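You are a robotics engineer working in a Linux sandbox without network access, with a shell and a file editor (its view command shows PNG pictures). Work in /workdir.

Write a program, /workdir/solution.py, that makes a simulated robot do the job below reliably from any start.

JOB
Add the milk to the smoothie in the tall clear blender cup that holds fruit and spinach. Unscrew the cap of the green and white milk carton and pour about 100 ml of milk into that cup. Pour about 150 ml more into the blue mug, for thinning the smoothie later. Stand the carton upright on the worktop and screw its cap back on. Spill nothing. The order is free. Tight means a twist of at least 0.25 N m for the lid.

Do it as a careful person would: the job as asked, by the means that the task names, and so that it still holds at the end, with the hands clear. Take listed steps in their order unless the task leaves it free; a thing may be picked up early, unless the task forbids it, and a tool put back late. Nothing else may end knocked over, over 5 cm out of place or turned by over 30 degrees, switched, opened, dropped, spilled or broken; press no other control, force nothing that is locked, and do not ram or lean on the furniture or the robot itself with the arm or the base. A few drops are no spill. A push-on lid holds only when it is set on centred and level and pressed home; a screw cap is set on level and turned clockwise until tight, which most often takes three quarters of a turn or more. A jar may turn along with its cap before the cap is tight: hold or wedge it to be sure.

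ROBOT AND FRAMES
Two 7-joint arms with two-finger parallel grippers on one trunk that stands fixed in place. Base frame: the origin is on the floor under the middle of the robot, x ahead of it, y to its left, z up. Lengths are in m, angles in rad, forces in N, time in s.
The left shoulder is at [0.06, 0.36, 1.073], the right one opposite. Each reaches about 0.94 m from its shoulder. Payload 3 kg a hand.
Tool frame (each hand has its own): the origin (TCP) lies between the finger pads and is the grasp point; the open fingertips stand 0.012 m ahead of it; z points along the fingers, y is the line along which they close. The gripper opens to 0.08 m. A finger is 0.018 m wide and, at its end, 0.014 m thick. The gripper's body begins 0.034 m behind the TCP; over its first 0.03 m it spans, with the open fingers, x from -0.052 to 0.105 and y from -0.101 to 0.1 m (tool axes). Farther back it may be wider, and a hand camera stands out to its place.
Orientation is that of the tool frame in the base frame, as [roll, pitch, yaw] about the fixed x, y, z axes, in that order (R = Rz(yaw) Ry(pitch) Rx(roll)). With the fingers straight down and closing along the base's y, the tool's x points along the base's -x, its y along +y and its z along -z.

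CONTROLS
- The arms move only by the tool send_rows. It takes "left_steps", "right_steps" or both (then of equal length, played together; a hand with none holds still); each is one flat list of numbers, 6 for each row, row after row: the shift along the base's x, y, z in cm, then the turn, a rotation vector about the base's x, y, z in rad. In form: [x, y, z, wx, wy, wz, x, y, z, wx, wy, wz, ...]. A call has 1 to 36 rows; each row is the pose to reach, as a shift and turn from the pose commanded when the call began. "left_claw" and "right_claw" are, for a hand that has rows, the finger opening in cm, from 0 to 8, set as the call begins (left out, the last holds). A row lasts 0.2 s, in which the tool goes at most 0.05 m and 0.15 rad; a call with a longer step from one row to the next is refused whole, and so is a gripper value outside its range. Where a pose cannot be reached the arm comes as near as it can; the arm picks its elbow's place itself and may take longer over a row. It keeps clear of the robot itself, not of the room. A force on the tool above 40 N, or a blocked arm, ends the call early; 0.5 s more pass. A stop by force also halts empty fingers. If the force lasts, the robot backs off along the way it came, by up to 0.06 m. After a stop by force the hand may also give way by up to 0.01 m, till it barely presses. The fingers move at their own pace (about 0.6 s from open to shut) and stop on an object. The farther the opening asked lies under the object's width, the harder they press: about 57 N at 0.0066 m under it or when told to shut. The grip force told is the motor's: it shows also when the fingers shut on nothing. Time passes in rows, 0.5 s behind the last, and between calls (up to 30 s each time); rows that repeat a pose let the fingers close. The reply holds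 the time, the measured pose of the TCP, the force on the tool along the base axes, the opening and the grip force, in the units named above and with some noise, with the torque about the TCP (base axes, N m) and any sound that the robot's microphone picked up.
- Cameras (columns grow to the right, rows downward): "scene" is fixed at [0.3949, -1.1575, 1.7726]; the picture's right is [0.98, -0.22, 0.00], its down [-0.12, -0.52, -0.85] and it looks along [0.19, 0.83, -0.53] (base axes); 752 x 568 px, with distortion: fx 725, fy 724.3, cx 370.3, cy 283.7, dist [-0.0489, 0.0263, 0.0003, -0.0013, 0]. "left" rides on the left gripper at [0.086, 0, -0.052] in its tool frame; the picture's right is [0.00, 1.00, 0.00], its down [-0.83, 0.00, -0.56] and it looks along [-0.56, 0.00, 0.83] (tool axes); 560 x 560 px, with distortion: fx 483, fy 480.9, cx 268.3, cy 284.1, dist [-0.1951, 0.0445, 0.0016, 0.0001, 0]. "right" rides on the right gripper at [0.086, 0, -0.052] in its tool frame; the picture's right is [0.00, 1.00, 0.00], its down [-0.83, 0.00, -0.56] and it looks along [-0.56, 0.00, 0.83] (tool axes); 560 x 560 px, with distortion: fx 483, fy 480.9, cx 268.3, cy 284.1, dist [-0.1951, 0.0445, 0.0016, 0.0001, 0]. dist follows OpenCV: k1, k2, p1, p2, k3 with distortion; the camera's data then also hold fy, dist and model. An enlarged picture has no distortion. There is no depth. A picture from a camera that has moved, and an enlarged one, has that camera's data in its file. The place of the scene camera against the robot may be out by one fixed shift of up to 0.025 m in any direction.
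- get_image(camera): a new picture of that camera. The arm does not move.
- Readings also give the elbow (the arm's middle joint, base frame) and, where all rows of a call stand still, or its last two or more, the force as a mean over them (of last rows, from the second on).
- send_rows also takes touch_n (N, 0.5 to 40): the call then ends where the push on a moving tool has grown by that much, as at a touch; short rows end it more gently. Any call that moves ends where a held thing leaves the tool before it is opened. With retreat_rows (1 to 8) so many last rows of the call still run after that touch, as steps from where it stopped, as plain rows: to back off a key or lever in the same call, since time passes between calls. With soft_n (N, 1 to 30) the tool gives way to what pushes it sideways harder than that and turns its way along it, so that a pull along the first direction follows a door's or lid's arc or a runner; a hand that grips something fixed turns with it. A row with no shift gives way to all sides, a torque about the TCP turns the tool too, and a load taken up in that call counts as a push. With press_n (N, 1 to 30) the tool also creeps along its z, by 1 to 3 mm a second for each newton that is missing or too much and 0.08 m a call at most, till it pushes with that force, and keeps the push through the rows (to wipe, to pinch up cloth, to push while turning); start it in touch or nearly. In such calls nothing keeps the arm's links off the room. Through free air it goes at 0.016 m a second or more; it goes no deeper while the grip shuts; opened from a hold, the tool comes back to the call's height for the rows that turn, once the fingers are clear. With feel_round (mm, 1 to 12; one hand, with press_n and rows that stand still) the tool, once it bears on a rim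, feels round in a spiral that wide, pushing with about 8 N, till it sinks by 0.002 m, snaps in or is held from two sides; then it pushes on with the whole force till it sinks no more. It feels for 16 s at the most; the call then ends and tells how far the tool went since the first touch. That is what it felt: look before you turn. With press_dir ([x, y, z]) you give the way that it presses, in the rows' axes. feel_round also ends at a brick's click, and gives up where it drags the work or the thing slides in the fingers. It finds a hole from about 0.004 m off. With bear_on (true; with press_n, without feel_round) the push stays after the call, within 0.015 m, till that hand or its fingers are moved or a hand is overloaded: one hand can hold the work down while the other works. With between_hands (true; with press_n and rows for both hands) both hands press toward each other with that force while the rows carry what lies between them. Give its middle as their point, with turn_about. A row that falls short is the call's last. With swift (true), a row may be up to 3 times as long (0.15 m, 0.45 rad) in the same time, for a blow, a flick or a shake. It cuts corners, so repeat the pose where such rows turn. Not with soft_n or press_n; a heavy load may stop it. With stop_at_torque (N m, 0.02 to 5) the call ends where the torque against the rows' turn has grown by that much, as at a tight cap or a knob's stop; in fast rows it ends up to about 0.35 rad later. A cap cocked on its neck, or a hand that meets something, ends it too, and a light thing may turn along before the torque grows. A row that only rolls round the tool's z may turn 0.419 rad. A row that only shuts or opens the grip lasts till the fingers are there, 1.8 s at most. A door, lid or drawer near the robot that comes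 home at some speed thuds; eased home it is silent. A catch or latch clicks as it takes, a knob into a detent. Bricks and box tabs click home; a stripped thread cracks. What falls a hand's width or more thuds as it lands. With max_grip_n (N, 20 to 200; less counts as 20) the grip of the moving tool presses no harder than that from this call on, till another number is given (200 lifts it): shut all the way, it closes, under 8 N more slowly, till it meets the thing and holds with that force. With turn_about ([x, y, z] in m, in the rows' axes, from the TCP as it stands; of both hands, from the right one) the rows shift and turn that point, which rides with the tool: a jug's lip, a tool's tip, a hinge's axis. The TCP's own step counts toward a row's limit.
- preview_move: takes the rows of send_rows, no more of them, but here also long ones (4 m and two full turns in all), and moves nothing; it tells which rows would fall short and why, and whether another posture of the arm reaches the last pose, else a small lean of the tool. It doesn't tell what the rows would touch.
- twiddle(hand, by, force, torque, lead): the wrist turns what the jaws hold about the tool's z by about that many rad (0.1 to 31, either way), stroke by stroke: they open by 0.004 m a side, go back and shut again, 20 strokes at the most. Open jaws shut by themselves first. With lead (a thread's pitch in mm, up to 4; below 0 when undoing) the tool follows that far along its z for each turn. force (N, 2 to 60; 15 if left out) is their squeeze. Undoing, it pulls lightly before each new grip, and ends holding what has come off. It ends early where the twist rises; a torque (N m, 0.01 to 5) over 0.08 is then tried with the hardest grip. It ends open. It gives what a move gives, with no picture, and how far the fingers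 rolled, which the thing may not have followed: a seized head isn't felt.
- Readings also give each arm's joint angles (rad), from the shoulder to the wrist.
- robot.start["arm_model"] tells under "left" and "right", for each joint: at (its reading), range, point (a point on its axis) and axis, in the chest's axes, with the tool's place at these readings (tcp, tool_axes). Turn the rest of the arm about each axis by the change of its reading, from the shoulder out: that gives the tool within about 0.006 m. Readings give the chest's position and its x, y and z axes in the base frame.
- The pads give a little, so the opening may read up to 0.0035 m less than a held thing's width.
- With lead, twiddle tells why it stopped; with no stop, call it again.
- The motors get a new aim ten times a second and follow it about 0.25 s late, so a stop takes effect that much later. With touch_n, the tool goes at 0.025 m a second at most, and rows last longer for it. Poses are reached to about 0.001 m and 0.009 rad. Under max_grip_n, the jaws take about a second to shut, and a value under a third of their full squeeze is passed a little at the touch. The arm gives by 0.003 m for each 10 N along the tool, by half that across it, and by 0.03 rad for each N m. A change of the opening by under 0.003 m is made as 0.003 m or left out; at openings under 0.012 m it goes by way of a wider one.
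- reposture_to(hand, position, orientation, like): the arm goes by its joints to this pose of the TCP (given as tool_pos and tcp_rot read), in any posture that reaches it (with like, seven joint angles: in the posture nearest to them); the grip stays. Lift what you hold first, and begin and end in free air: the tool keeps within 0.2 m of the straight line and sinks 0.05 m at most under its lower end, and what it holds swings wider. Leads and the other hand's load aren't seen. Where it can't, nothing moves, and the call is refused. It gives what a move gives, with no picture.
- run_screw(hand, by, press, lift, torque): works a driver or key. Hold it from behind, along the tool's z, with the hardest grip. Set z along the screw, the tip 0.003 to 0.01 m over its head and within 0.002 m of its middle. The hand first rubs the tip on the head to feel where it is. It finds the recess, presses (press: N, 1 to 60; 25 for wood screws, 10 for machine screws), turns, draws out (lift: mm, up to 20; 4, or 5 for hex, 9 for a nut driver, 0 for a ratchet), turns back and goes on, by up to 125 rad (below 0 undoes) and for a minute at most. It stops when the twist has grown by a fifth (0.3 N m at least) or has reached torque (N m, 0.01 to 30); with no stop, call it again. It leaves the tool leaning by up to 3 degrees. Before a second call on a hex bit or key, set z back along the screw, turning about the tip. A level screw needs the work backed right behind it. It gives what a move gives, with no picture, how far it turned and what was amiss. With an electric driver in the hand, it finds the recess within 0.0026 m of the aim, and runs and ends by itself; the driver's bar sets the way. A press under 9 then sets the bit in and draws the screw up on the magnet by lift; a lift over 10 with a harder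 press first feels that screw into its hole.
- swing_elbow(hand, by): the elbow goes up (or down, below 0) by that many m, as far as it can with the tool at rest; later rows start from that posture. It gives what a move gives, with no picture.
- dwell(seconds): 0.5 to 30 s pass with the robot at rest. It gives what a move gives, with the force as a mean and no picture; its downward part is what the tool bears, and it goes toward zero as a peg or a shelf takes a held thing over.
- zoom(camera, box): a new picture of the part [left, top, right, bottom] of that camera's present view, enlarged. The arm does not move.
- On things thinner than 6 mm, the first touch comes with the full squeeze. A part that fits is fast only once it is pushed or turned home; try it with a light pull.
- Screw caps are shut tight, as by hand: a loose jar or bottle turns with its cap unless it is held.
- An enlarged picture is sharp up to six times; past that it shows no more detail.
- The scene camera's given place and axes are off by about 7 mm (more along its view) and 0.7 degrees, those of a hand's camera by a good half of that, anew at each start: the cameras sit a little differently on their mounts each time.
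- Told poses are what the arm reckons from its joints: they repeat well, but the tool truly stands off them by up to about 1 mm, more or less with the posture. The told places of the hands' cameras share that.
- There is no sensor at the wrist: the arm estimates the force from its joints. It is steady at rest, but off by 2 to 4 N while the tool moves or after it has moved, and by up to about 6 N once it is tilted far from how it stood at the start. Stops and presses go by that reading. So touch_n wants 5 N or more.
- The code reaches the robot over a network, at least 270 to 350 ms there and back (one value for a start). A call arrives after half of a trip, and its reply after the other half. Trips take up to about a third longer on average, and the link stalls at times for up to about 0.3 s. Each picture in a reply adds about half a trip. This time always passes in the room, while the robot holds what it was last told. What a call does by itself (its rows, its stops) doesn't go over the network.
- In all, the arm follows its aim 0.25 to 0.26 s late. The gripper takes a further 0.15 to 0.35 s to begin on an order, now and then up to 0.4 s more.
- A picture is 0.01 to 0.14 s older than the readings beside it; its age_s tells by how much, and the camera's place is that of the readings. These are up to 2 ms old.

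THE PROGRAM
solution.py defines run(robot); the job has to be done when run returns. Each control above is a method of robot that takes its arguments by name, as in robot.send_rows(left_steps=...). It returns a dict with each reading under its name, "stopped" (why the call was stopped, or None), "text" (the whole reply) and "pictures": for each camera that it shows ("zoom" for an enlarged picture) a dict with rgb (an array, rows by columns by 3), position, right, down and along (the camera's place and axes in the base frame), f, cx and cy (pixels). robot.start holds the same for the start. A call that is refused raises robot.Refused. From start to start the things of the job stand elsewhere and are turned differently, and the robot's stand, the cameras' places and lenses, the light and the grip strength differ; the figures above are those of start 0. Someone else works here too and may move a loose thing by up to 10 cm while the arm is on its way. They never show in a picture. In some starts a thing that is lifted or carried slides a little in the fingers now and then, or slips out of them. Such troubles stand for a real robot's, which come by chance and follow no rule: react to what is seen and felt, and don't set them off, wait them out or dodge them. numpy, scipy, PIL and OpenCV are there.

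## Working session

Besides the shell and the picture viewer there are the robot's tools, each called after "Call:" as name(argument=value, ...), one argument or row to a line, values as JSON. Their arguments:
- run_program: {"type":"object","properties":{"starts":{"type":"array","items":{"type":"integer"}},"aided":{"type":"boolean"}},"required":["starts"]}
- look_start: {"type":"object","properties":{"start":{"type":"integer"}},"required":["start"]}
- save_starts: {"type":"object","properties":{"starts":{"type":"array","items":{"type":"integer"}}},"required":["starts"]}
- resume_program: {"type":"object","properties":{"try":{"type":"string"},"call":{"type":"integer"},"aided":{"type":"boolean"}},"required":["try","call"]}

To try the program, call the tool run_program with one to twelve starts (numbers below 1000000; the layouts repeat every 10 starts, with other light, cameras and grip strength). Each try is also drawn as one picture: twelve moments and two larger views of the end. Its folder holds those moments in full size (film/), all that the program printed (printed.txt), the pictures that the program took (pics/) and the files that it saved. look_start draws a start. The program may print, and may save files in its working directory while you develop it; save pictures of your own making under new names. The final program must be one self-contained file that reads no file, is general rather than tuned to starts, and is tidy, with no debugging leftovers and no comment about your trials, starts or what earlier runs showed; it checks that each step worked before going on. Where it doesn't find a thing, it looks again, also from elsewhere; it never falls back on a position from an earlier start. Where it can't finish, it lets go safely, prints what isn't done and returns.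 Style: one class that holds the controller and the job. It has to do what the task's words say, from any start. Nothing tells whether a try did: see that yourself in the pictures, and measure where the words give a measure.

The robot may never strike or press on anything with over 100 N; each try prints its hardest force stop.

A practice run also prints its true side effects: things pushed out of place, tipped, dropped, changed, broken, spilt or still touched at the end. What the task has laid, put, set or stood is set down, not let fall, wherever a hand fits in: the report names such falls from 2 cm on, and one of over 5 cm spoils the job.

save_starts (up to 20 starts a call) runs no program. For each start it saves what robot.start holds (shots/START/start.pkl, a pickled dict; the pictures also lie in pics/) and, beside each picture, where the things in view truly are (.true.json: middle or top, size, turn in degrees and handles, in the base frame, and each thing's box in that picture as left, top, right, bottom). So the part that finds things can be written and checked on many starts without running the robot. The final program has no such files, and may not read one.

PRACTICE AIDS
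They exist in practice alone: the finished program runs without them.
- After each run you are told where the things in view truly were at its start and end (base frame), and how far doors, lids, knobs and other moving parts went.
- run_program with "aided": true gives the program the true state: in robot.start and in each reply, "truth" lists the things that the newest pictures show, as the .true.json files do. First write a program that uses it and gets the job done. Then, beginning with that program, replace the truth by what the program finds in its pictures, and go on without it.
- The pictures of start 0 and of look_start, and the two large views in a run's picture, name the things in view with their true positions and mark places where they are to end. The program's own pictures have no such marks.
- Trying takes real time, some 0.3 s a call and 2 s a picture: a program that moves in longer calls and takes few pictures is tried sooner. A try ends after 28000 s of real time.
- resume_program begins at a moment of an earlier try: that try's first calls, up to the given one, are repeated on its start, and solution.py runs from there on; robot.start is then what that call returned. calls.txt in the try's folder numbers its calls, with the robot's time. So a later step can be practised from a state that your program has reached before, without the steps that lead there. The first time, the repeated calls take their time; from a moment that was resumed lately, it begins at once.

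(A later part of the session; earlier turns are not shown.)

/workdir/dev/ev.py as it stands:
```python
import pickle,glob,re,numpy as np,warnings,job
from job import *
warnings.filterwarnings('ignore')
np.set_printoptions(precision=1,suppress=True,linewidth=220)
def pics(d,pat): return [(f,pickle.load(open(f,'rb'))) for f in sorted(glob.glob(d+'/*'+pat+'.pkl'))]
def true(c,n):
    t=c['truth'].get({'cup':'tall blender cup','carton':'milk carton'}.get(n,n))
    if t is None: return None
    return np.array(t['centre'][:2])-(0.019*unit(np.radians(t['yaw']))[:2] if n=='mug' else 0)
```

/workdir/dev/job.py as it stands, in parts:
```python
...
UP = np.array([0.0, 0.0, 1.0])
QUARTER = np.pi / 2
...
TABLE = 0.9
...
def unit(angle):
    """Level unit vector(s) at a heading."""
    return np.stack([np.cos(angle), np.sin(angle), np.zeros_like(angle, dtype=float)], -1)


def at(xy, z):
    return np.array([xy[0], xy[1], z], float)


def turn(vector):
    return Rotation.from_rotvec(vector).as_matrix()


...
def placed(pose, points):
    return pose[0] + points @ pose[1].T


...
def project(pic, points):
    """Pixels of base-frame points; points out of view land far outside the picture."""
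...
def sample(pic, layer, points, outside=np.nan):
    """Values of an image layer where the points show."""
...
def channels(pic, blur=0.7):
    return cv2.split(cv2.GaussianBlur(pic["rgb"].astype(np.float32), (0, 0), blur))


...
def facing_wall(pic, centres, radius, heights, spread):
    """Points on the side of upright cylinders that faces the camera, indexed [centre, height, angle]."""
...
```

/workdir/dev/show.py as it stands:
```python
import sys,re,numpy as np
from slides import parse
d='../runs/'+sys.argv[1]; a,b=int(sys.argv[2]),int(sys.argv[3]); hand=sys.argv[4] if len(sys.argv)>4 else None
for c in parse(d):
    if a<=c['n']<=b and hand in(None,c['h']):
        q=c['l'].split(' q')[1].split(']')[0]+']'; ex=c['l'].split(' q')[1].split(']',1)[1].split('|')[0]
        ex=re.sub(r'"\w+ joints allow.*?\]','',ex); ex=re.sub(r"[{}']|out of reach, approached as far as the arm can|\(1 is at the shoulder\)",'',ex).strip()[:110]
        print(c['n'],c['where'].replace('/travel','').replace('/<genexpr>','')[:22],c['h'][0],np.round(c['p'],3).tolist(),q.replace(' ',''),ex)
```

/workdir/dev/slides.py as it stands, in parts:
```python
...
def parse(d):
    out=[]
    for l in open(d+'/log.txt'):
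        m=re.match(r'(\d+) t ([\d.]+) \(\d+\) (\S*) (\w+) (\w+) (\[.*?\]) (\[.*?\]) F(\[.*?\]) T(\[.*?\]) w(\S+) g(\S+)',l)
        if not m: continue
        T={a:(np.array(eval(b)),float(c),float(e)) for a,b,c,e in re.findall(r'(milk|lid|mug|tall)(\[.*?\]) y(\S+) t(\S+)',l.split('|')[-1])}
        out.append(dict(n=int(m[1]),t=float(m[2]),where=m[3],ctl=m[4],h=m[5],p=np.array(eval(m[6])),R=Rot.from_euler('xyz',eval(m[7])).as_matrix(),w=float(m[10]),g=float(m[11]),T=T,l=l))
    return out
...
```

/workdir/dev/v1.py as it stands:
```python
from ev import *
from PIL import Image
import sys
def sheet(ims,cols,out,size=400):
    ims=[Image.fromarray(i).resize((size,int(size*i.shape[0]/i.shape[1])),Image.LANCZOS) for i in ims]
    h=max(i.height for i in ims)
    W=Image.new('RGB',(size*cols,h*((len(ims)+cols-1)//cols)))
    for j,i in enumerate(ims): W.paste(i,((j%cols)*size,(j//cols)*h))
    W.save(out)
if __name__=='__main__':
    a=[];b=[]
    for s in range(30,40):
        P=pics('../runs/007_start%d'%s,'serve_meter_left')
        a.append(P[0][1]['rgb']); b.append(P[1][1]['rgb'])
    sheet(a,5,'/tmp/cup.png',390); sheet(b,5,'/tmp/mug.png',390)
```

View /tmp/a.png

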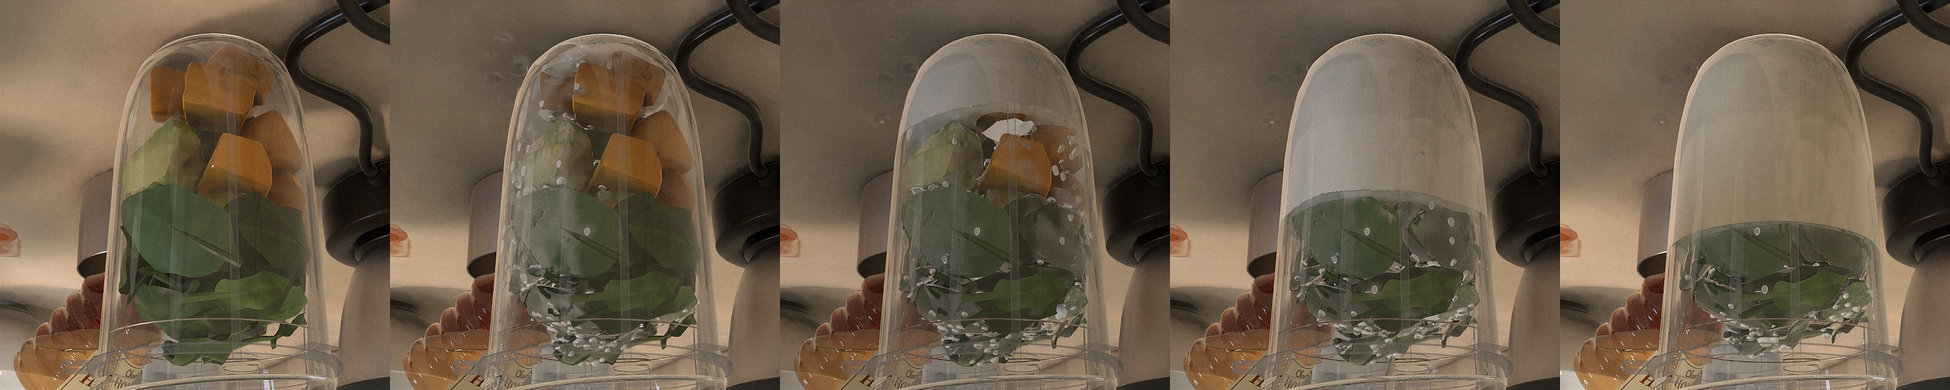

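View /tmp/b.png

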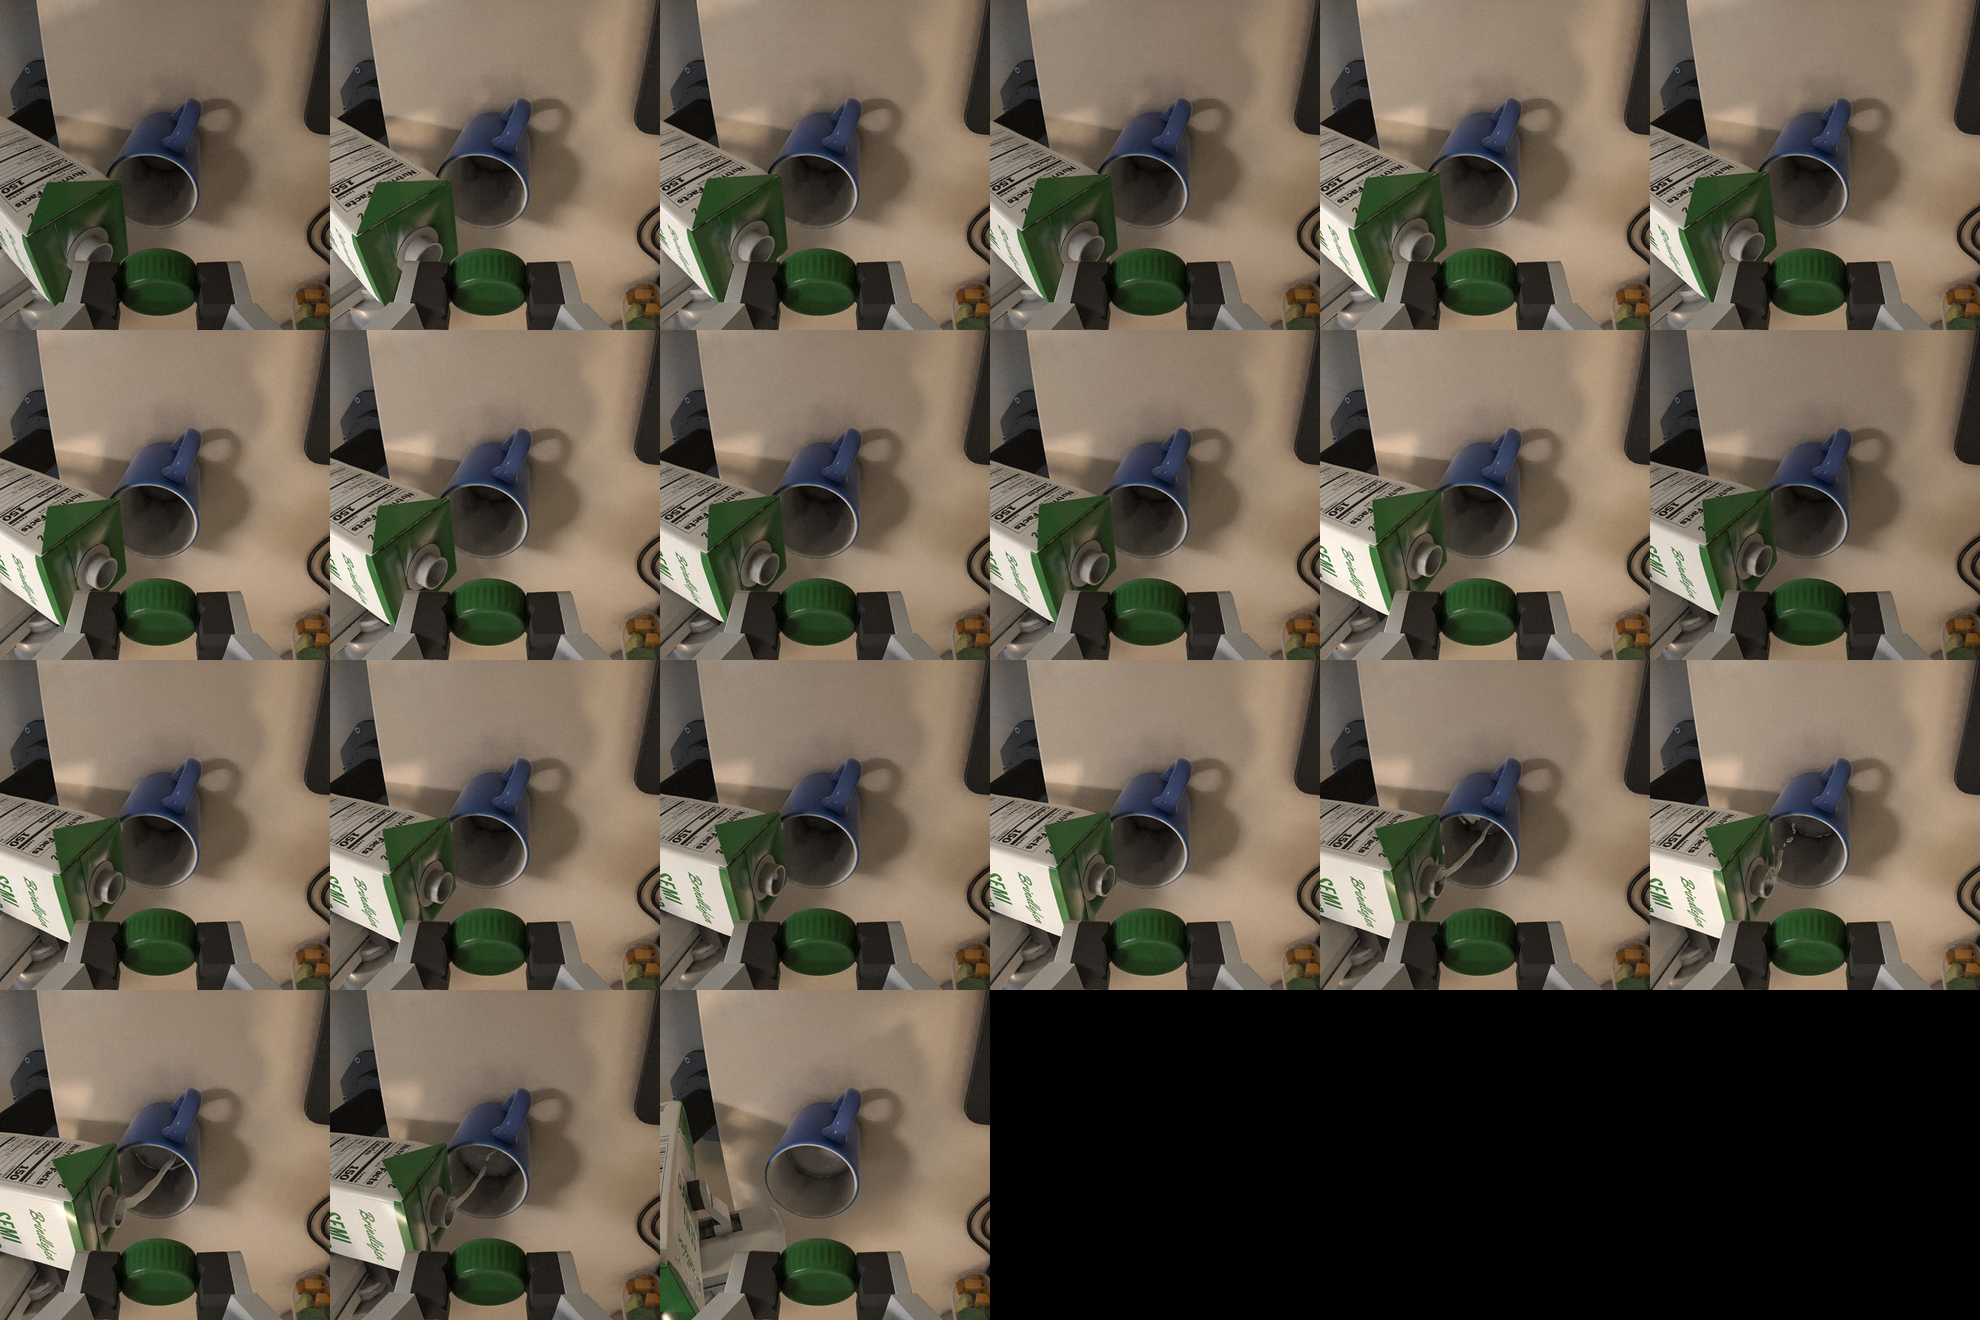

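```bash
cd /workdir/dev; cat ../runs/005_start9/pics/060_zoom.json; cat > v2.py <<'E'
from ev import *
from v1 import sheet
import json
from PIL import Image
def load(f):
    c=json.load(open(f+'.json')); c={k:(np.array(v) if isinstance(v,list) else v) for k,v in c.items()}; c['rgb']=np.array(Image.open(f+'.png').convert('RGB')); return c
if __name__=='__main__':
    ims=[]
    for n in ('033','049','060'):
        c=load('../runs/005_start9/pics/%s_zoom'%n)
        xy=np.array([0.856,0.049]); to=c['position'][:2]-xy; h=np.arctan2(to[1],to[0]); side=unit(h+QUARTER)
        zs=np.arange(0.14,-0.02,-0.00025); us=np.arange(-0.06,0.06,0.00025)
        P=at(xy,TABLE)+zs[:,None,None]*UP+us[None,:,None]*side
        im=np.stack([sample(c,c['rgb'][...,k].astype(np.float32),P,0) for k in range(3)],-1)
        im=np.clip(im*1.6,0,255).astype(np.uint8).copy()
        for z in np.arange(0,0.14,0.01): cv2.line(im,(0,int((0.14-z)/0.00025)),(14,int((0.14-z)/0.00025)),(255,0,0))
        for u in np.arange(-0.05,0.051,0.01): cv2.line(im,(int((u+0.06)/0.00025),620),(int((u+0.06)/0.00025),640),(255,0,0))
        ims.append(im); print(c['position'],c['rgb'].shape,c['f'])
    sheet(ims,3,'/tmp/a.png',600)
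E
python3 v2.py
```

```text
{"position": [0.7566, 0.2678, 1.0591], "right": [0.9094, 0.4159, 0.0045], "down": [0.1195, -0.2716, 0.955], "along": [0.3984, -0.8679, -0.2967], "f": 993.7, "cx": 287.4, "cy": 393.0, "age_s": 0.025}[0.8 0.3 1.1] (560, 560, 3) 993.7
[0.8 0.3 1.1] (560, 560, 3) 993.7
[0.8 0.3 1.1] (560, 560, 3) 993.7
```

View /tmp/a.png

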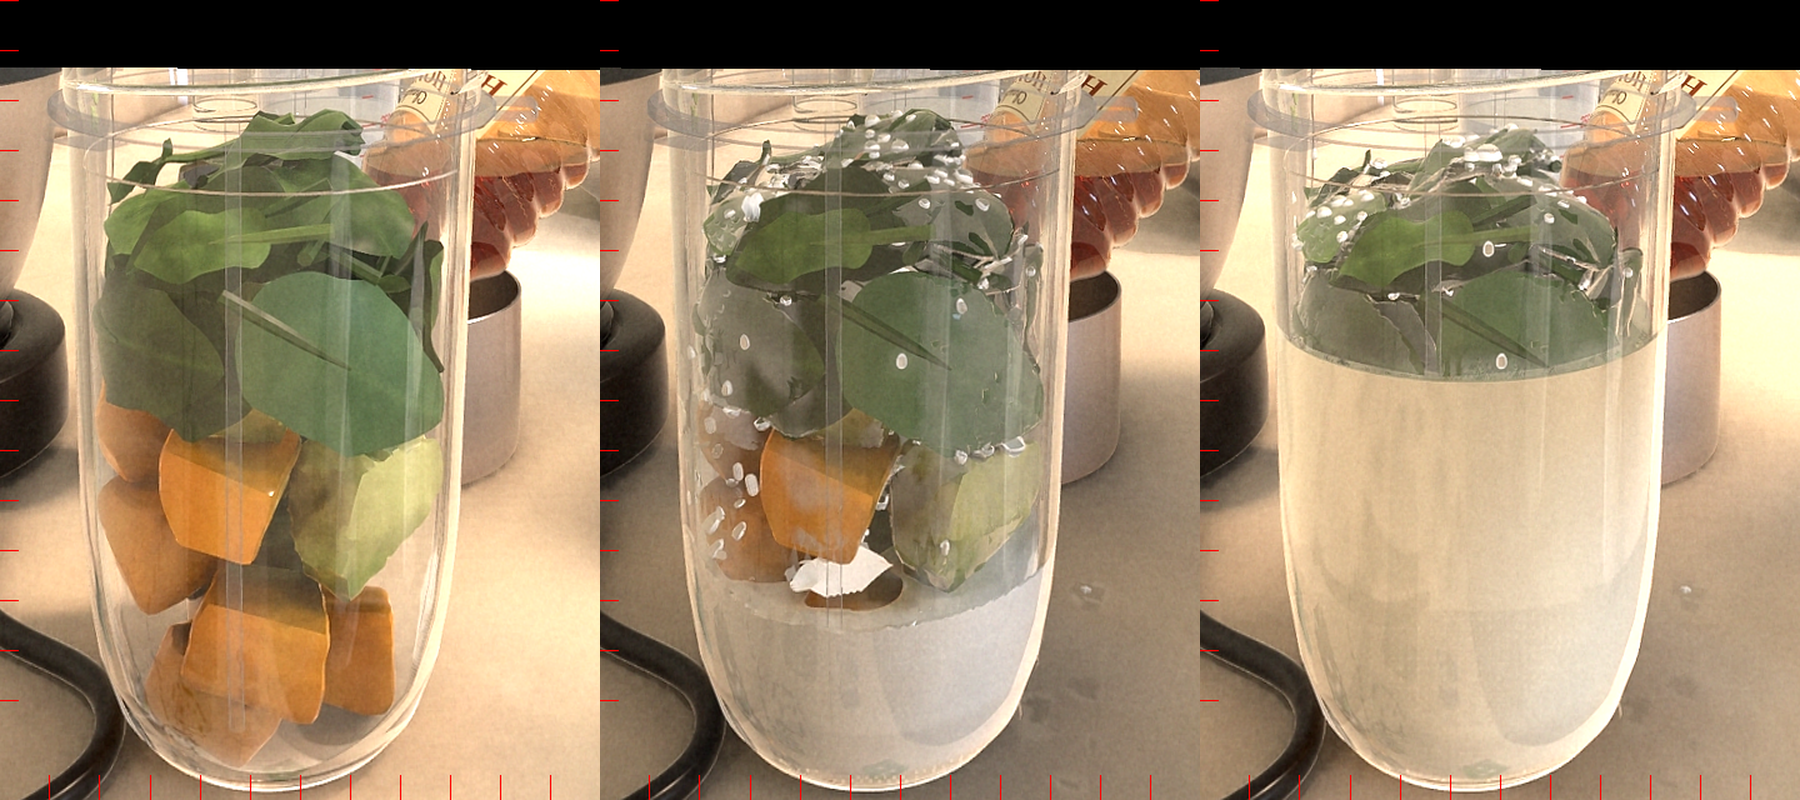

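```bash
cd /workdir/dev; cat > v3.py <<'E'
from v2 import *
CUP_PROFILE=((0.0, 0.004, 0.01, 0.02, 0.035, 0.06, 0.11),(0.018, 0.025, 0.0298, 0.0333, 0.0355, 0.0367, 0.038))
def cup_wall(pic,xy):
    heights=np.arange(0.004,0.1,0.0005)
    wall=facing_wall(pic,at(xy,0),np.interp(heights,*CUP_PROFILE),TABLE+heights,np.linspace(-0.9,0.9,61))
    return heights,np.log(sample(pic,channels(pic)[2],wall)+10)
def cup_level(pic,empty,xy):
    heights,now=cup_wall(pic,xy); gain=np.nanmean(now-cup_wall(empty,xy)[1],1)
    rough=heights[np.argmax(np.cumsum(gain-0.25))]
    step=np.r_[0,0,np.mean(np.clip(now[:-4]-now[4:],-0.1,0.5),1),0,0]
    i=np.argmax(step*(abs(heights-rough)<0.006))
    return rough,heights[i],step[i],gain,step
if __name__=='__main__':
    import matplotlib; matplotlib.use('Agg'); import matplotlib.pyplot as plt
    P=[load('../runs/005_start9/pics/%s_zoom'%n) for n in('033','044','049','053','060')]; xy=np.array([0.8555,0.047])
    f,ax=plt.subplots(2,5,figsize=(18,7))
    for k,p in enumerate(P):
        r=cup_level(p,P[0],xy); print(r[:3]); h,w=cup_wall(p,xy); ax[0,k].imshow(w,origin='lower',extent=(-40,40,4,100),cmap='gray'); ax[1,k].plot(r[3],h); ax[1,k].plot(r[4],h)
    plt.tight_layout(); plt.savefig('/tmp/a.png',dpi=90)
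E
python3 v3.py
```

```text
Traceback (most recent call last):
  File "/workdir/dev/v3.py", line 14, in <module>
    import matplotlib; matplotlib.use('Agg'); import matplotlib.pyplot as plt
    ^^^^^^^^^^^^^^^^^
ModuleNotFoundError: No module named 'matplotlib'
```

View /tmp/a.png

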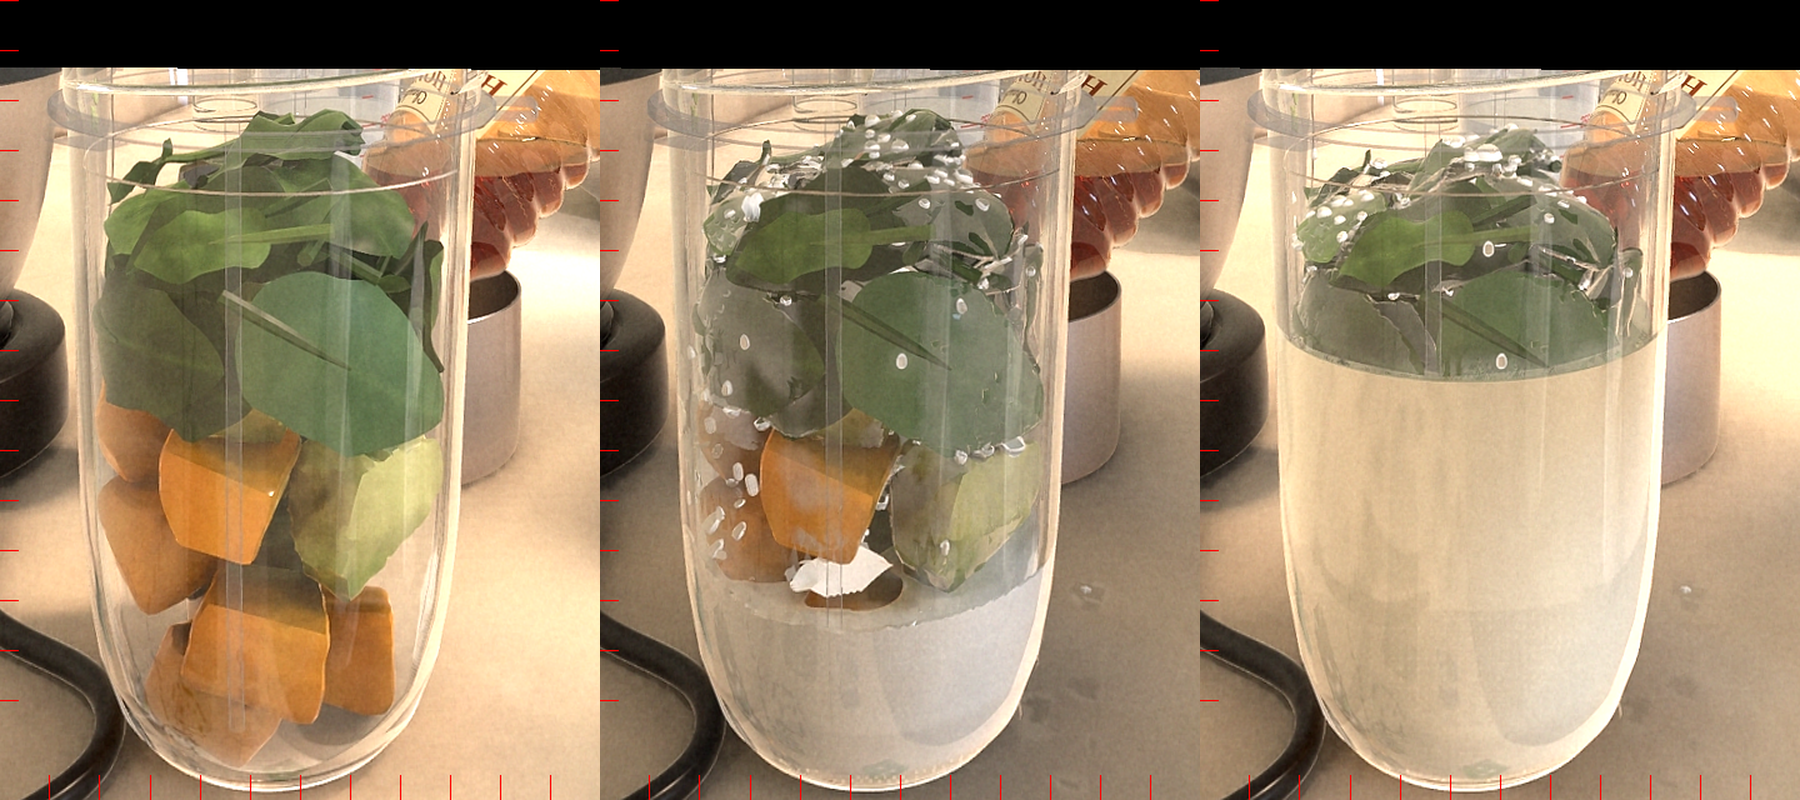

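```bash
cd /workdir/dev; python3 - <<'E'
s=open('v3.py').read()
s=s[:s.index("if __name__")]+'''
def panel(w,curves=(),lo=3,hi=5.3,marks=()):
    im=np.clip((np.nan_to_num(w)-lo)/(hi-lo)*255,0,255).astype(np.uint8)[::-1]
    im=cv2.cvtColor(cv2.resize(im,(200,400)),cv2.COLOR_GRAY2RGB); g=np.full((400,100,3),255,np.uint8); cv2.line(g,(20,0),(20,400),(150,150,150))
    for c,col in zip(curves,((255,0,0),(0,0,255),(0,150,0))):
        cv2.polylines(g,[np.int32(np.c_[20+70*np.nan_to_num(c),np.linspace(399,0,len(c))])],False,col)
    for m in marks: cv2.line(g,(0,int(399-399*m)),(100,int(399-399*m)),(0,0,0))
    return np.concatenate([im,g],1)
if __name__=='__main__':
    P=[load('../runs/005_start9/pics/%s_zoom'%n) for n in('033','044','049','053','060')]; xy=np.array([0.8555,0.047]); o=[]
    for k,p in enumerate(P):
        r=cup_level(p,P[0],xy); print(r[:3]); h,w=cup_wall(p,xy); o.append(panel(w,r[3:]))
    sheet(o,5,'/tmp/a.png',300)
'''
open('v3.py','w').write(s)
E
python3 v3.py
```

```text
(np.float64(0.004), np.float64(0.009500000000000005), np.float32(0.052728903))
(np.float64(0.004), np.float64(0.009500000000000005), np.float32(0.047723677))
(np.float64(0.04400000000000004), np.float64(0.038500000000000034), np.float32(0.14112422))
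(np.float64(0.07150000000000006), np.float64(0.07000000000000006), np.float32(0.26071966))
(np.float64(0.08000000000000007), np.float64(0.07750000000000007), np.float32(0.14149567))
```

View /tmp/a.png

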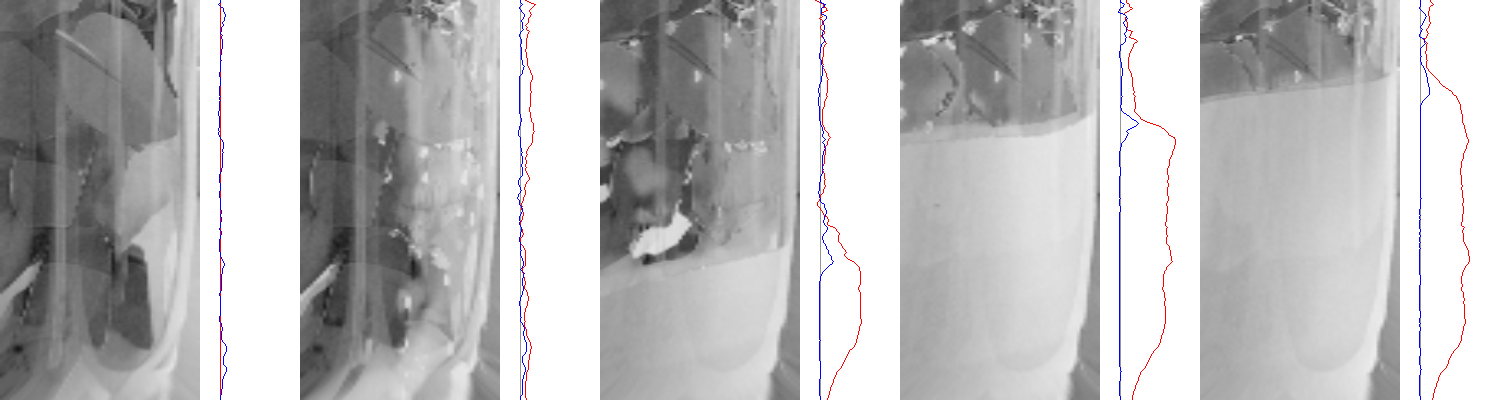

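```bash
cd /workdir/dev; cat > v4.py <<'E'
from v1 import *
a=[];b=[]
for s in (30,31,33,34,37):
    P=pics('../runs/007_start%d'%s,'f_glance_left')
    a.append(P[-2][1]['rgb']); b.append(P[-1][1]['rgb'])
sheet(a+b,5,'/tmp/a.png',390)
E
python3 v4.py; python3 show.py 007_start30 56 68; python3 slides.py 007 | cut -c1-170 | head -60
```

```text
56 serve r [0.565, -0.019, 1.046] [0.52,0.27,-0.24,2.18,1.82,1.46,-2.44] 
57 serve r [0.565, -0.02, 1.041] [0.52,0.28,-0.24,2.19,1.82,1.45,-2.47] 
58 f/lower_carton r [0.564, -0.019, 1.029] [0.51,0.3,-0.24,2.18,1.83,1.46,-2.5] stopped: "stopped in row 11 (right hand): the force on the tool changed by as much as was asked; the commanded
59 screw_on l [0.542, -0.014, 1.195] [0.37,0.17,0.32,1.55,-0.05,1.44,0.69] 
61 screw_on l [0.564, -0.003, 1.152] [0.35,0.2,0.3,1.61,-0.06,1.34,0.67] 
62 go/screw_on l [0.564, -0.004, 1.149] [0.35,0.2,0.3,1.62,-0.06,1.32,0.67] 
63 go/screw_on l [0.563, -0.008, 1.151] [0.2,0.22,0.48,1.61,-0.11,1.34,-1.87] fingers rolled: 12.008, strokes: 5
64 screw_on l [0.562, -0.009, 1.186] [0.21,0.22,0.49,1.52,-0.11,1.43,-1.87] 
65 roll_wrist l [0.562, -0.009, 1.186] [0.22,0.22,0.47,1.52,-0.1,1.43,-1.63] 
67 go/release_from_side/s r [0.564, -0.02, 1.029] [0.51,0.3,-0.24,2.18,1.83,1.46,-2.49] 
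68 release_from_side r [0.564, -0.105, 1.029] [0.4,0.27,-0.31,2.24,1.69,1.58,-2.5] 
_start30 
   16 t33 carry_by_top right milk slid [ 2. -7. 17.] tilt 6.0 w0.0664
   36 tw z1.1469  stopped: it has come off its thread and is still held, rolled: -7.33, lid (([ 0.564, -0.014,  1.139]), -30.0, 1.0)
   50 t136 move_watcher left lid slid [7. 0. 0.] tilt 1.0 w0.0259
   63 tw z1.1510  rolled: 12.008, strokes: 5  lid (([ 0.557, -0.009,  1.136]), -17.0, 35.0)
   75 t240 weigh left lid slid [-1.  7. 20.] tilt 80.0 w0.0108
_start31 
   33 tw z1.1471  stopped: it has come off its thread and is still held, rolled: -7.33, lid (([0.568, 0.   , 1.14 ]), -119.0, 0.0)
   74 tw z1.1379  stopped: twist at wrist rose to torque asked for, rolled: 4.608, stro lid (([0.568, 0.   , 1.131]), -91.0, 0.0)
_start32 
   34 tw z1.1472  stopped: it has come off its thread and is still held, rolled: -7.33, lid (([0.574, 0.   , 1.14 ]), 60.0, 0.0)
   61 tw z1.1393  stopped: twist at wrist rose to torque asked for, rolled: 5.428, stro lid (([0.574, 0.   , 1.131]), 31.0, 0.0)
_start33 
   35 tw z1.1468  stopped: it has come off its thread and is still held, rolled: -7.33, lid (([ 0.544, -0.08 ,  1.139]), 60.0, 0.0)
   62 tw z1.1385  stopped: twist at wrist rose to torque asked for, rolled: 4.59, strok lid (([ 0.545, -0.079,  1.131]), 90.0, 0.0)
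_start34 
   35 tw z1.1475  stopped: it has come off its thread and is still held, rolled: -7.33, lid (([ 0.588, -0.089,  1.139]), 59.0, 0.0)
   62 tw z1.1395  stopped: twist at wrist rose to torque asked for, rolled: 4.695, stro lid (([ 0.587, -0.088,  1.131]), 88.0, 1.0)
   74 t227 weigh left milk slid [4. 3. 9.] tilt 1.0 w0.0643
_start35 
   35 tw z1.1471  stopped: it has come off its thread and is still held, rolled: -7.33, lid (([0.571, 0.   , 1.14 ]), -121.0, 0.0)
   62 tw z1.1371  stopped: twist at wrist rose to torque asked for, rolled: 4.852, stro lid (([5.710e-01, 1.000e-03, 1.131e+00]), -104.0, 0.0)
_start36 
   35 tw z1.1487  stopped: it has come off its thread and is still held, rolled: -7.33, lid (([ 5.68e-01, -1.00e-03,  1.14e+00]), -43.0, 0.0)
   62 tw z1.1397  stopped: twist at wrist rose to torque asked for, rolled: 6.301, stro lid (([5.680e-01, 1.000e-03, 1.131e+00]), -98.0, 0.0)
   74 t221 weigh left lid slid [-30. -13. -40.] tilt 0.0 w0.0
   75 t228 weigh left lid slid [ 38. -69. -18.] tilt 0.0 w0.0
   76 t236 weigh left lid slid [ 43. -66. -19.] tilt 0.0 w0.0
   77 t244 weigh left lid slid [ 47. -64. -20.] tilt 0.0 w0.0
   78 t251 weigh left lid slid [ 45. -63. -22.] tilt 0.0 w0.0
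   79 t259 weigh left lid slid [ 56. -58. -19.] tilt 0.0 w0.0
   80 t267 weigh left lid slid [ 53. -57. -20.] tilt 0.0 w0.0
   81 t274 weigh left lid slid [ 62. -50. -30.] tilt 0.0 w0.0
_start37 
   41 tw z1.1487  stopped: it has come off its thread and is still held, rolled: -7.505 lid (([0.607, 0.   , 1.141]), 70.0, 0.0)
   68 tw z1.1391  stopped: twist at wrist rose to torque asked for, rolled: 4.433, stro lid (([0.607, 0.   , 1.131]), 89.0, 0.0)
_start38 
   35 tw z1.1475  stopped: it has come off its thread and is still held, rolled: -7.33, lid (([0.571, 0.   , 1.14 ]), 61.0, 0.0)
   62 tw z1.1379  stopped: twist at wrist rose to torque asked for, rolled: 7.575, stro lid (([0.572, 0.   , 1.131]), -76.0, 0.0)
_start39 
   35 tw z1.1479  stopped: it has come off its thread and is still held, rolled: -7.33, lid (([ 0.565, -0.002,  1.14 ]), 137.0, 0.0)
   62 tw z1.1414  stopped: twist at wrist rose to torque asked for, rolled: 8.57, strok lid (([ 5.660e-01, -1.000e-03,  1.131e+00]), -64.0, 0.0)
```

View /tmp/a.png

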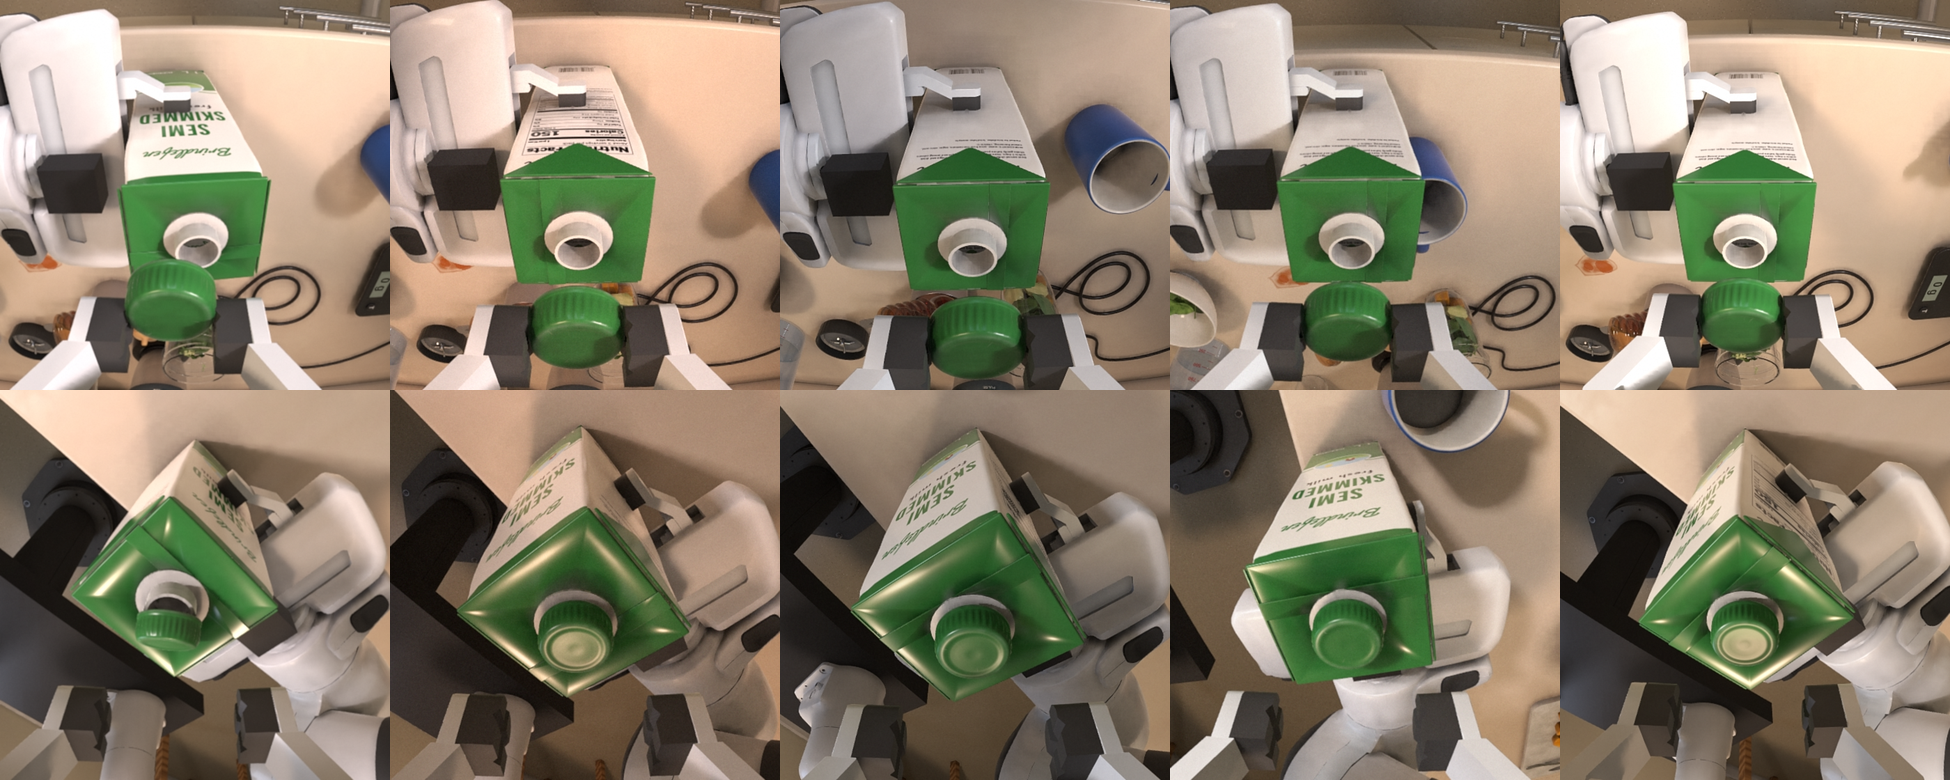

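```bash
cd /workdir/dev; cat > v5.py <<'E'
from v1 import *
from slides import parse
def greenness(pic):
    r, g, b = channels(pic)
    return (g - np.maximum(r, b)) / (g + 12)
def fit_held_cap(pic, tool, sh=-0.0042, rt=0.012):
    around = unit(np.radians(np.arange(0, 360, 3.0)))
    body = np.concatenate([around * radius + z * UP for radius, z in ((CAP_R, 0.0055), (CAP_R, sh), (rt, -0.0055))])
    green = greenness(pic)
    middle = project(pic, placed(tool, np.array([0, 0, 0.008]))).astype(int)
    level = np.median(green[middle[1]-25:middle[1]+25, middle[0]-25:middle[0]+25])
    mask = cv2.morphologyEx(np.uint8(green > 0.55 * level), cv2.MORPH_OPEN, np.ones((7, 7), np.uint8))
    _, labels = cv2.connectedComponents(mask)
    pixels = np.argwhere(labels == labels[middle[1], middle[0]])[:, ::-1]
    normals = around[::3, :2].T
    extent = (pixels @ normals).max(0)
    def misfits(v):
        return (project(pic, placed(tool, placed((v[:3], turn([0, v[3], 0])), body))) @ normals).max(0) - extent
    fit = least_squares(misfits, [0, 0, 0.008, 0], loss="soft_l1", f_scale=1.0, x_scale=[0.001] * 3 + [0.05])
    return fit.x, np.median(abs(fit.fun)), abs(fit.fun).max(), level
if __name__=='__main__':
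  for s in range(30,40):
    d='../runs/007_start%d'%s; L=[c for c in parse(d) if c['h']=='left']
    for f,p in pics(d,'left'):
        n=int(f.split('/')[-1][:3]); c=[c for c in L if c['n']<n]
        if not c or not 0.02<c[-1]['w']<0.03 or 'weigh' in f: continue
        c=c[-1]; v,m,mx,lv=fit_held_cap(p,(c['p'],c['R'])); t=p['truth'].get('lid')
        print(s,f.split('/')[-1][:22].ljust(22),v[:3]*1e3,'%.1f  m%.2f max%.1f lv%.2f'%(np.degrees(v[3]),m,mx,lv),'true',t and (np.array(t['centre'])-c['p'])@c['R']*1e3)
E
python3 v5.py
```

```text
30 040_f_measure_vessel_l [-3.7  0.5 14.1] -2.4  m0.70 max4.4 lv0.33 true [-1.   1.   8.8]
30 043_f_cup_drift_left.p [-5.3 -1.2 15.9] -3.8  m0.84 max4.1 lv0.20 true [ 0.7 -0.1  8.8]
30 046_serve_meter_left.p [-5.7 -1.1 16.7] -5.5  m0.92 max4.0 lv0.20 true [ 0.7 -0.1  8.8]
30 051_f_measure_vessel_l [ 5.1 -1.4 13.9] 1.2  m0.45 max3.1 lv0.25 true [7.5 0.  8.2]
30 055_serve_meter_left.p [21.  -3.2  2.3] 12.0  m5.03 max19.4 lv0.25 true [7.5 0.  8.2]
30 060_f_glance_left.pkl  [ 51.4   6.1 -10.5] -42.1  m13.11 max25.9 lv0.38 true [7.3 0.1 8.1]
31 037_f_measure_vessel_l [-3.8 -0.7 12.7] -2.7  m0.64 max4.8 lv0.31 true [0.5 0.2 7.6]
31 040_f_cup_drift_left.p [-6.5 -0.3 14.4] -5.6  m0.97 max6.8 lv0.14 true [ 0.7 -0.2  7. ]
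31 042_f_scan_left.pkl    [-4.8 -0.7 13.5] 0.1  m1.21 max9.3 lv0.39 true [-0.1  0.   7. ]
31 044_f_measure_vessel_l [-3.6 -0.5 12.6] -2.5  m0.76 max4.7 lv0.31 true [ 0.3 -0.1  7.4]
31 047_f_cup_drift_left.p [-6.3 -0.3 14.8] -5.2  m0.87 max6.3 lv0.14 true [ 0.2 -0.2  7.7]
31 049_f_scan_left.pkl    [-5.1 -0.5 13.3] 0.8  m0.96 max9.0 lv0.40 true [-0.1 -0.3  7.6]
31 051_f_measure_vessel_l [-4.  -0.3 12.6] -2.7  m0.67 max4.6 lv0.31 true [0.4 0.1 6.9]
31 054_f_cup_drift_left.p [-6.7 -0.1 15.3] -5.9  m1.05 max6.1 lv0.13 true [-0.3 -0.7  7.5]
31 057_serve_meter_left.p [-5.9 -0.1 14.5] -3.7  m0.74 max6.4 lv0.13 true [-0.3 -0.7  7.5]
31 062_f_measure_vessel_l [-7.9  0.5 15.1] -5.5  m1.00 max8.5 lv0.28 true [ 0.5 -0.4  7.9]
31 066_serve_meter_left.p [-8.   0.6 15.4] -5.8  m1.62 max8.6 lv0.28 true [0.6 0.6 7.9]
31 071_f_glance_left.pkl  [-3.8 -0.6 12.8] -1.3  m1.10 max4.6 lv0.32 true [1.  0.5 8. ]
32 038_f_measure_vessel_l [-3.9 -0.1 12.4] -2.4  m0.54 max3.9 lv0.31 true [-0.6 -0.   7.5]
32 041_f_cup_drift_left.p [-4.9 -0.1 13.8] -4.1  m0.87 max7.3 lv0.15 true [ 0.5 -0.1  8.1]
32 044_serve_meter_left.p [-1.6 -0.1 11.7] -90.3  m2.64 max14.2 lv0.14 true [0.3 0.9 8.3]
32 049_f_measure_vessel_l [-30.9  -1.   22.5] 33.2  m3.83 max9.2 lv0.22 true [ 0.  -0.3  7.4]
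32 053_serve_meter_left.p [-30.2  -0.9  22.1] 32.2  m3.95 max9.2 lv0.22 true [ 0.  -0.3  7.4]
32 058_f_glance_left.pkl  [-4.8 -0.2 12.7] -1.7  m0.97 max3.2 lv0.30 true [-1.2  0.2  8.1]
33 039_f_measure_vessel_l [-0.3  0.1  9.9] -2.2  m0.49 max6.7 lv0.35 true [-0.1 -1.4  7.1]
33 042_f_cup_drift_left.p [-2.4  0.2 11.3] -2.8  m0.70 max7.6 lv0.19 true [-0.8 -0.4  7.7]
33 045_serve_meter_left.p [-2.   0.3 11. ] -2.4  m0.63 max7.9 lv0.19 true [-0.2 -0.4  8.5]
33 050_f_measure_vessel_l [-4.3 -0.2 12.6] -5.3  m1.11 max8.1 lv0.39 true [-1.2 -0.5  8.2]
33 054_serve_meter_left.p [-1.5 -0.4 13.9] -28.4  m3.93 max13.4 lv0.39 true [-1.2 -0.5  8.2]
33 059_f_glance_left.pkl  [-1.5  1.1 11.1] -1.5  m0.75 max2.4 lv0.34 true [ 0.3 -0.7  7.8]
34 039_f_measure_vessel_l [-1.9  1.2 11.7] -3.3  m0.72 max4.0 lv0.35 true [-0.4  0.2  7.9]
34 042_f_cup_drift_left.p [-1.2  0.4 10.5] -1.0  m0.76 max8.7 lv0.20 true [0.4 0.2 8.2]
34 045_serve_meter_left.p [-1.2  0.5 10.8] -1.4  m0.83 max8.8 lv0.20 true [0.4 0.2 8.2]
34 050_f_measure_vessel_l [-0.8  0.6 11.7] -1.5  m0.58 max7.9 lv0.40 true [0.5 1.1 8.7]
34 054_serve_meter_left.p [-0.8  0.5 12.8] -12.1  m1.94 max7.3 lv0.40 true [0.5 1.1 8.7]
34 059_f_glance_left.pkl  [ 52.1   2.6 -12.8] -43.7  m13.19 max44.4 lv0.35 true [ 0.5 -0.2  7.5]
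35 039_f_measure_vessel_l [-3.2 -1.2 11.9] -0.1  m0.62 max3.9 lv0.35 true [-0.2 -0.8  7.5]
35 042_f_cup_drift_left.p [-6.3 -1.  13.5] -2.8  m0.69 max6.0 lv0.22 true [-0.3 -0.4  7.3]
35 045_serve_meter_left.p [ 3.3 -2.2  4.1] -38.2  m5.91 max22.5 lv0.22 true [-0.3 -0.4  7.3]
35 050_f_measure_vessel_l [-10.   -0.1  14.5] -5.8  m0.90 max4.7 lv0.28 true [-0.8  0.7  6.6]
35 054_serve_meter_left.p [ 31.9  -5.3 -10.9] 5.5  m6.06 max26.7 lv0.28 true [-0.8  0.7  6.6]
35 059_f_glance_left.pkl  [-2.9 -0.5 12.3] 0.7  m0.77 max3.6 lv0.36 true [-0.2 -0.4  7.7]
36 039_f_measure_vessel_l [-2.4  0.8 13.5] -1.4  m0.61 max4.1 lv0.36 true [-0.   0.7  9.3]
36 042_f_cup_drift_left.p [-2.7 -0.3 12.8] -1.6  m0.65 max5.3 lv0.21 true [0.4 0.2 8.2]
36 045_serve_meter_left.p [ 8.  -1.1  2.4] -39.1  m7.81 max24.0 lv0.21 true [0.4 0.2 8.2]
36 050_f_measure_vessel_l [-6.3 -0.2 15.3] -4.3  m1.23 max7.9 lv0.38 true [0.5 0.  8.3]
36 054_serve_meter_left.p [24.2 -1.2  3.1] -45.2  m9.95 max28.3 lv0.37 true [0.4 0.  9.3]
36 059_f_glance_left.pkl  [ 53.7   3.1 -12.6] -44.1  m11.45 max40.4 lv0.36 true [-0.5  0.6  8.7]
37 045_f_measure_vessel_l [-3.6 -1.5 14.5] -2.1  m0.48 max4.2 lv0.35 true [ 0.3 -0.4  8.5]
37 048_f_cup_drift_left.p [-4.8 -2.  14.7] -0.5  m0.70 max8.1 lv0.21 true [0.8 0.  8.5]
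37 051_serve_meter_left.p [-4.2 -1.7 14.4] -0.2  m0.55 max8.1 lv0.21 true [0.8 0.  8.5]
37 056_f_measure_vessel_l [-9.  -0.5 17. ] -4.4  m1.32 max5.8 lv0.23 true [-0.7  0.5  7.9]
37 060_serve_meter_left.p [15.4 -2.3  5.5] -24.9  m6.08 max18.3 lv0.23 true [-0.8  0.5  8.9]
37 065_f_glance_left.pkl  [ 53.7   0.3 -13.8] -43.6  m12.45 max41.2 lv0.36 true [ 0.5 -0.4  7.9]
38 039_f_measure_vessel_l [-3.8  0.7 12.8] -1.9  m0.64 max4.7 lv0.36 true [0.1 0.2 7.6]
38 042_f_cup_drift_left.p [-5.1  1.  14. ] -3.0  m1.03 max7.6 lv0.20 true [1.7 0.1 7. ]
38 045_serve_meter_left.p [-4.8  1.1 14. ] -2.6  m0.84 max8.4 lv0.20 true [1.7 0.1 7. ]
38 050_f_measure_vessel_l [-6.   1.8 13.3] -2.9  m1.04 max6.8 lv0.26 true [-0.  -0.3  7.5]
38 054_serve_meter_left.p [19.7 -1.2  1.1] -11.6  m6.47 max24.6 lv0.26 true [-0.  -0.3  7.5]
38 059_f_glance_left.pkl  [-4.8  0.1 13. ] -0.3  m0.56 max3.1 lv0.37 true [0.  0.  7.3]
39 039_f_measure_vessel_l [-3.4 -0.7 12.3] -2.2  m0.50 max5.3 lv0.35 true [-0.4 -0.1  6.4]
39 042_f_cup_drift_left.p [-6.8 -1.2 16.2] -6.5  m0.99 max6.0 lv0.20 true [-0.3  0.   8.5]
39 045_serve_meter_left.p [-7.2 -0.9 17.1] -8.2  m1.07 max5.8 lv0.20 true [0.5 0.3 7.9]
39 050_f_measure_vessel_l [-10.7  -1.6  18. ] -10.3  m1.18 max5.4 lv0.28 true [-0.5 -0.   7.7]
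39 054_serve_meter_left.p [-4.2 -1.1 16.1] -31.4  m2.43 max10.4 lv0.28 true [-0.5 -0.   7.7]
39 059_f_glance_left.pkl  [ 52.7   0.4 -15.5] -43.0  m10.82 max38.0 lv0.36 true [-0.5  0.5  7.5]
```

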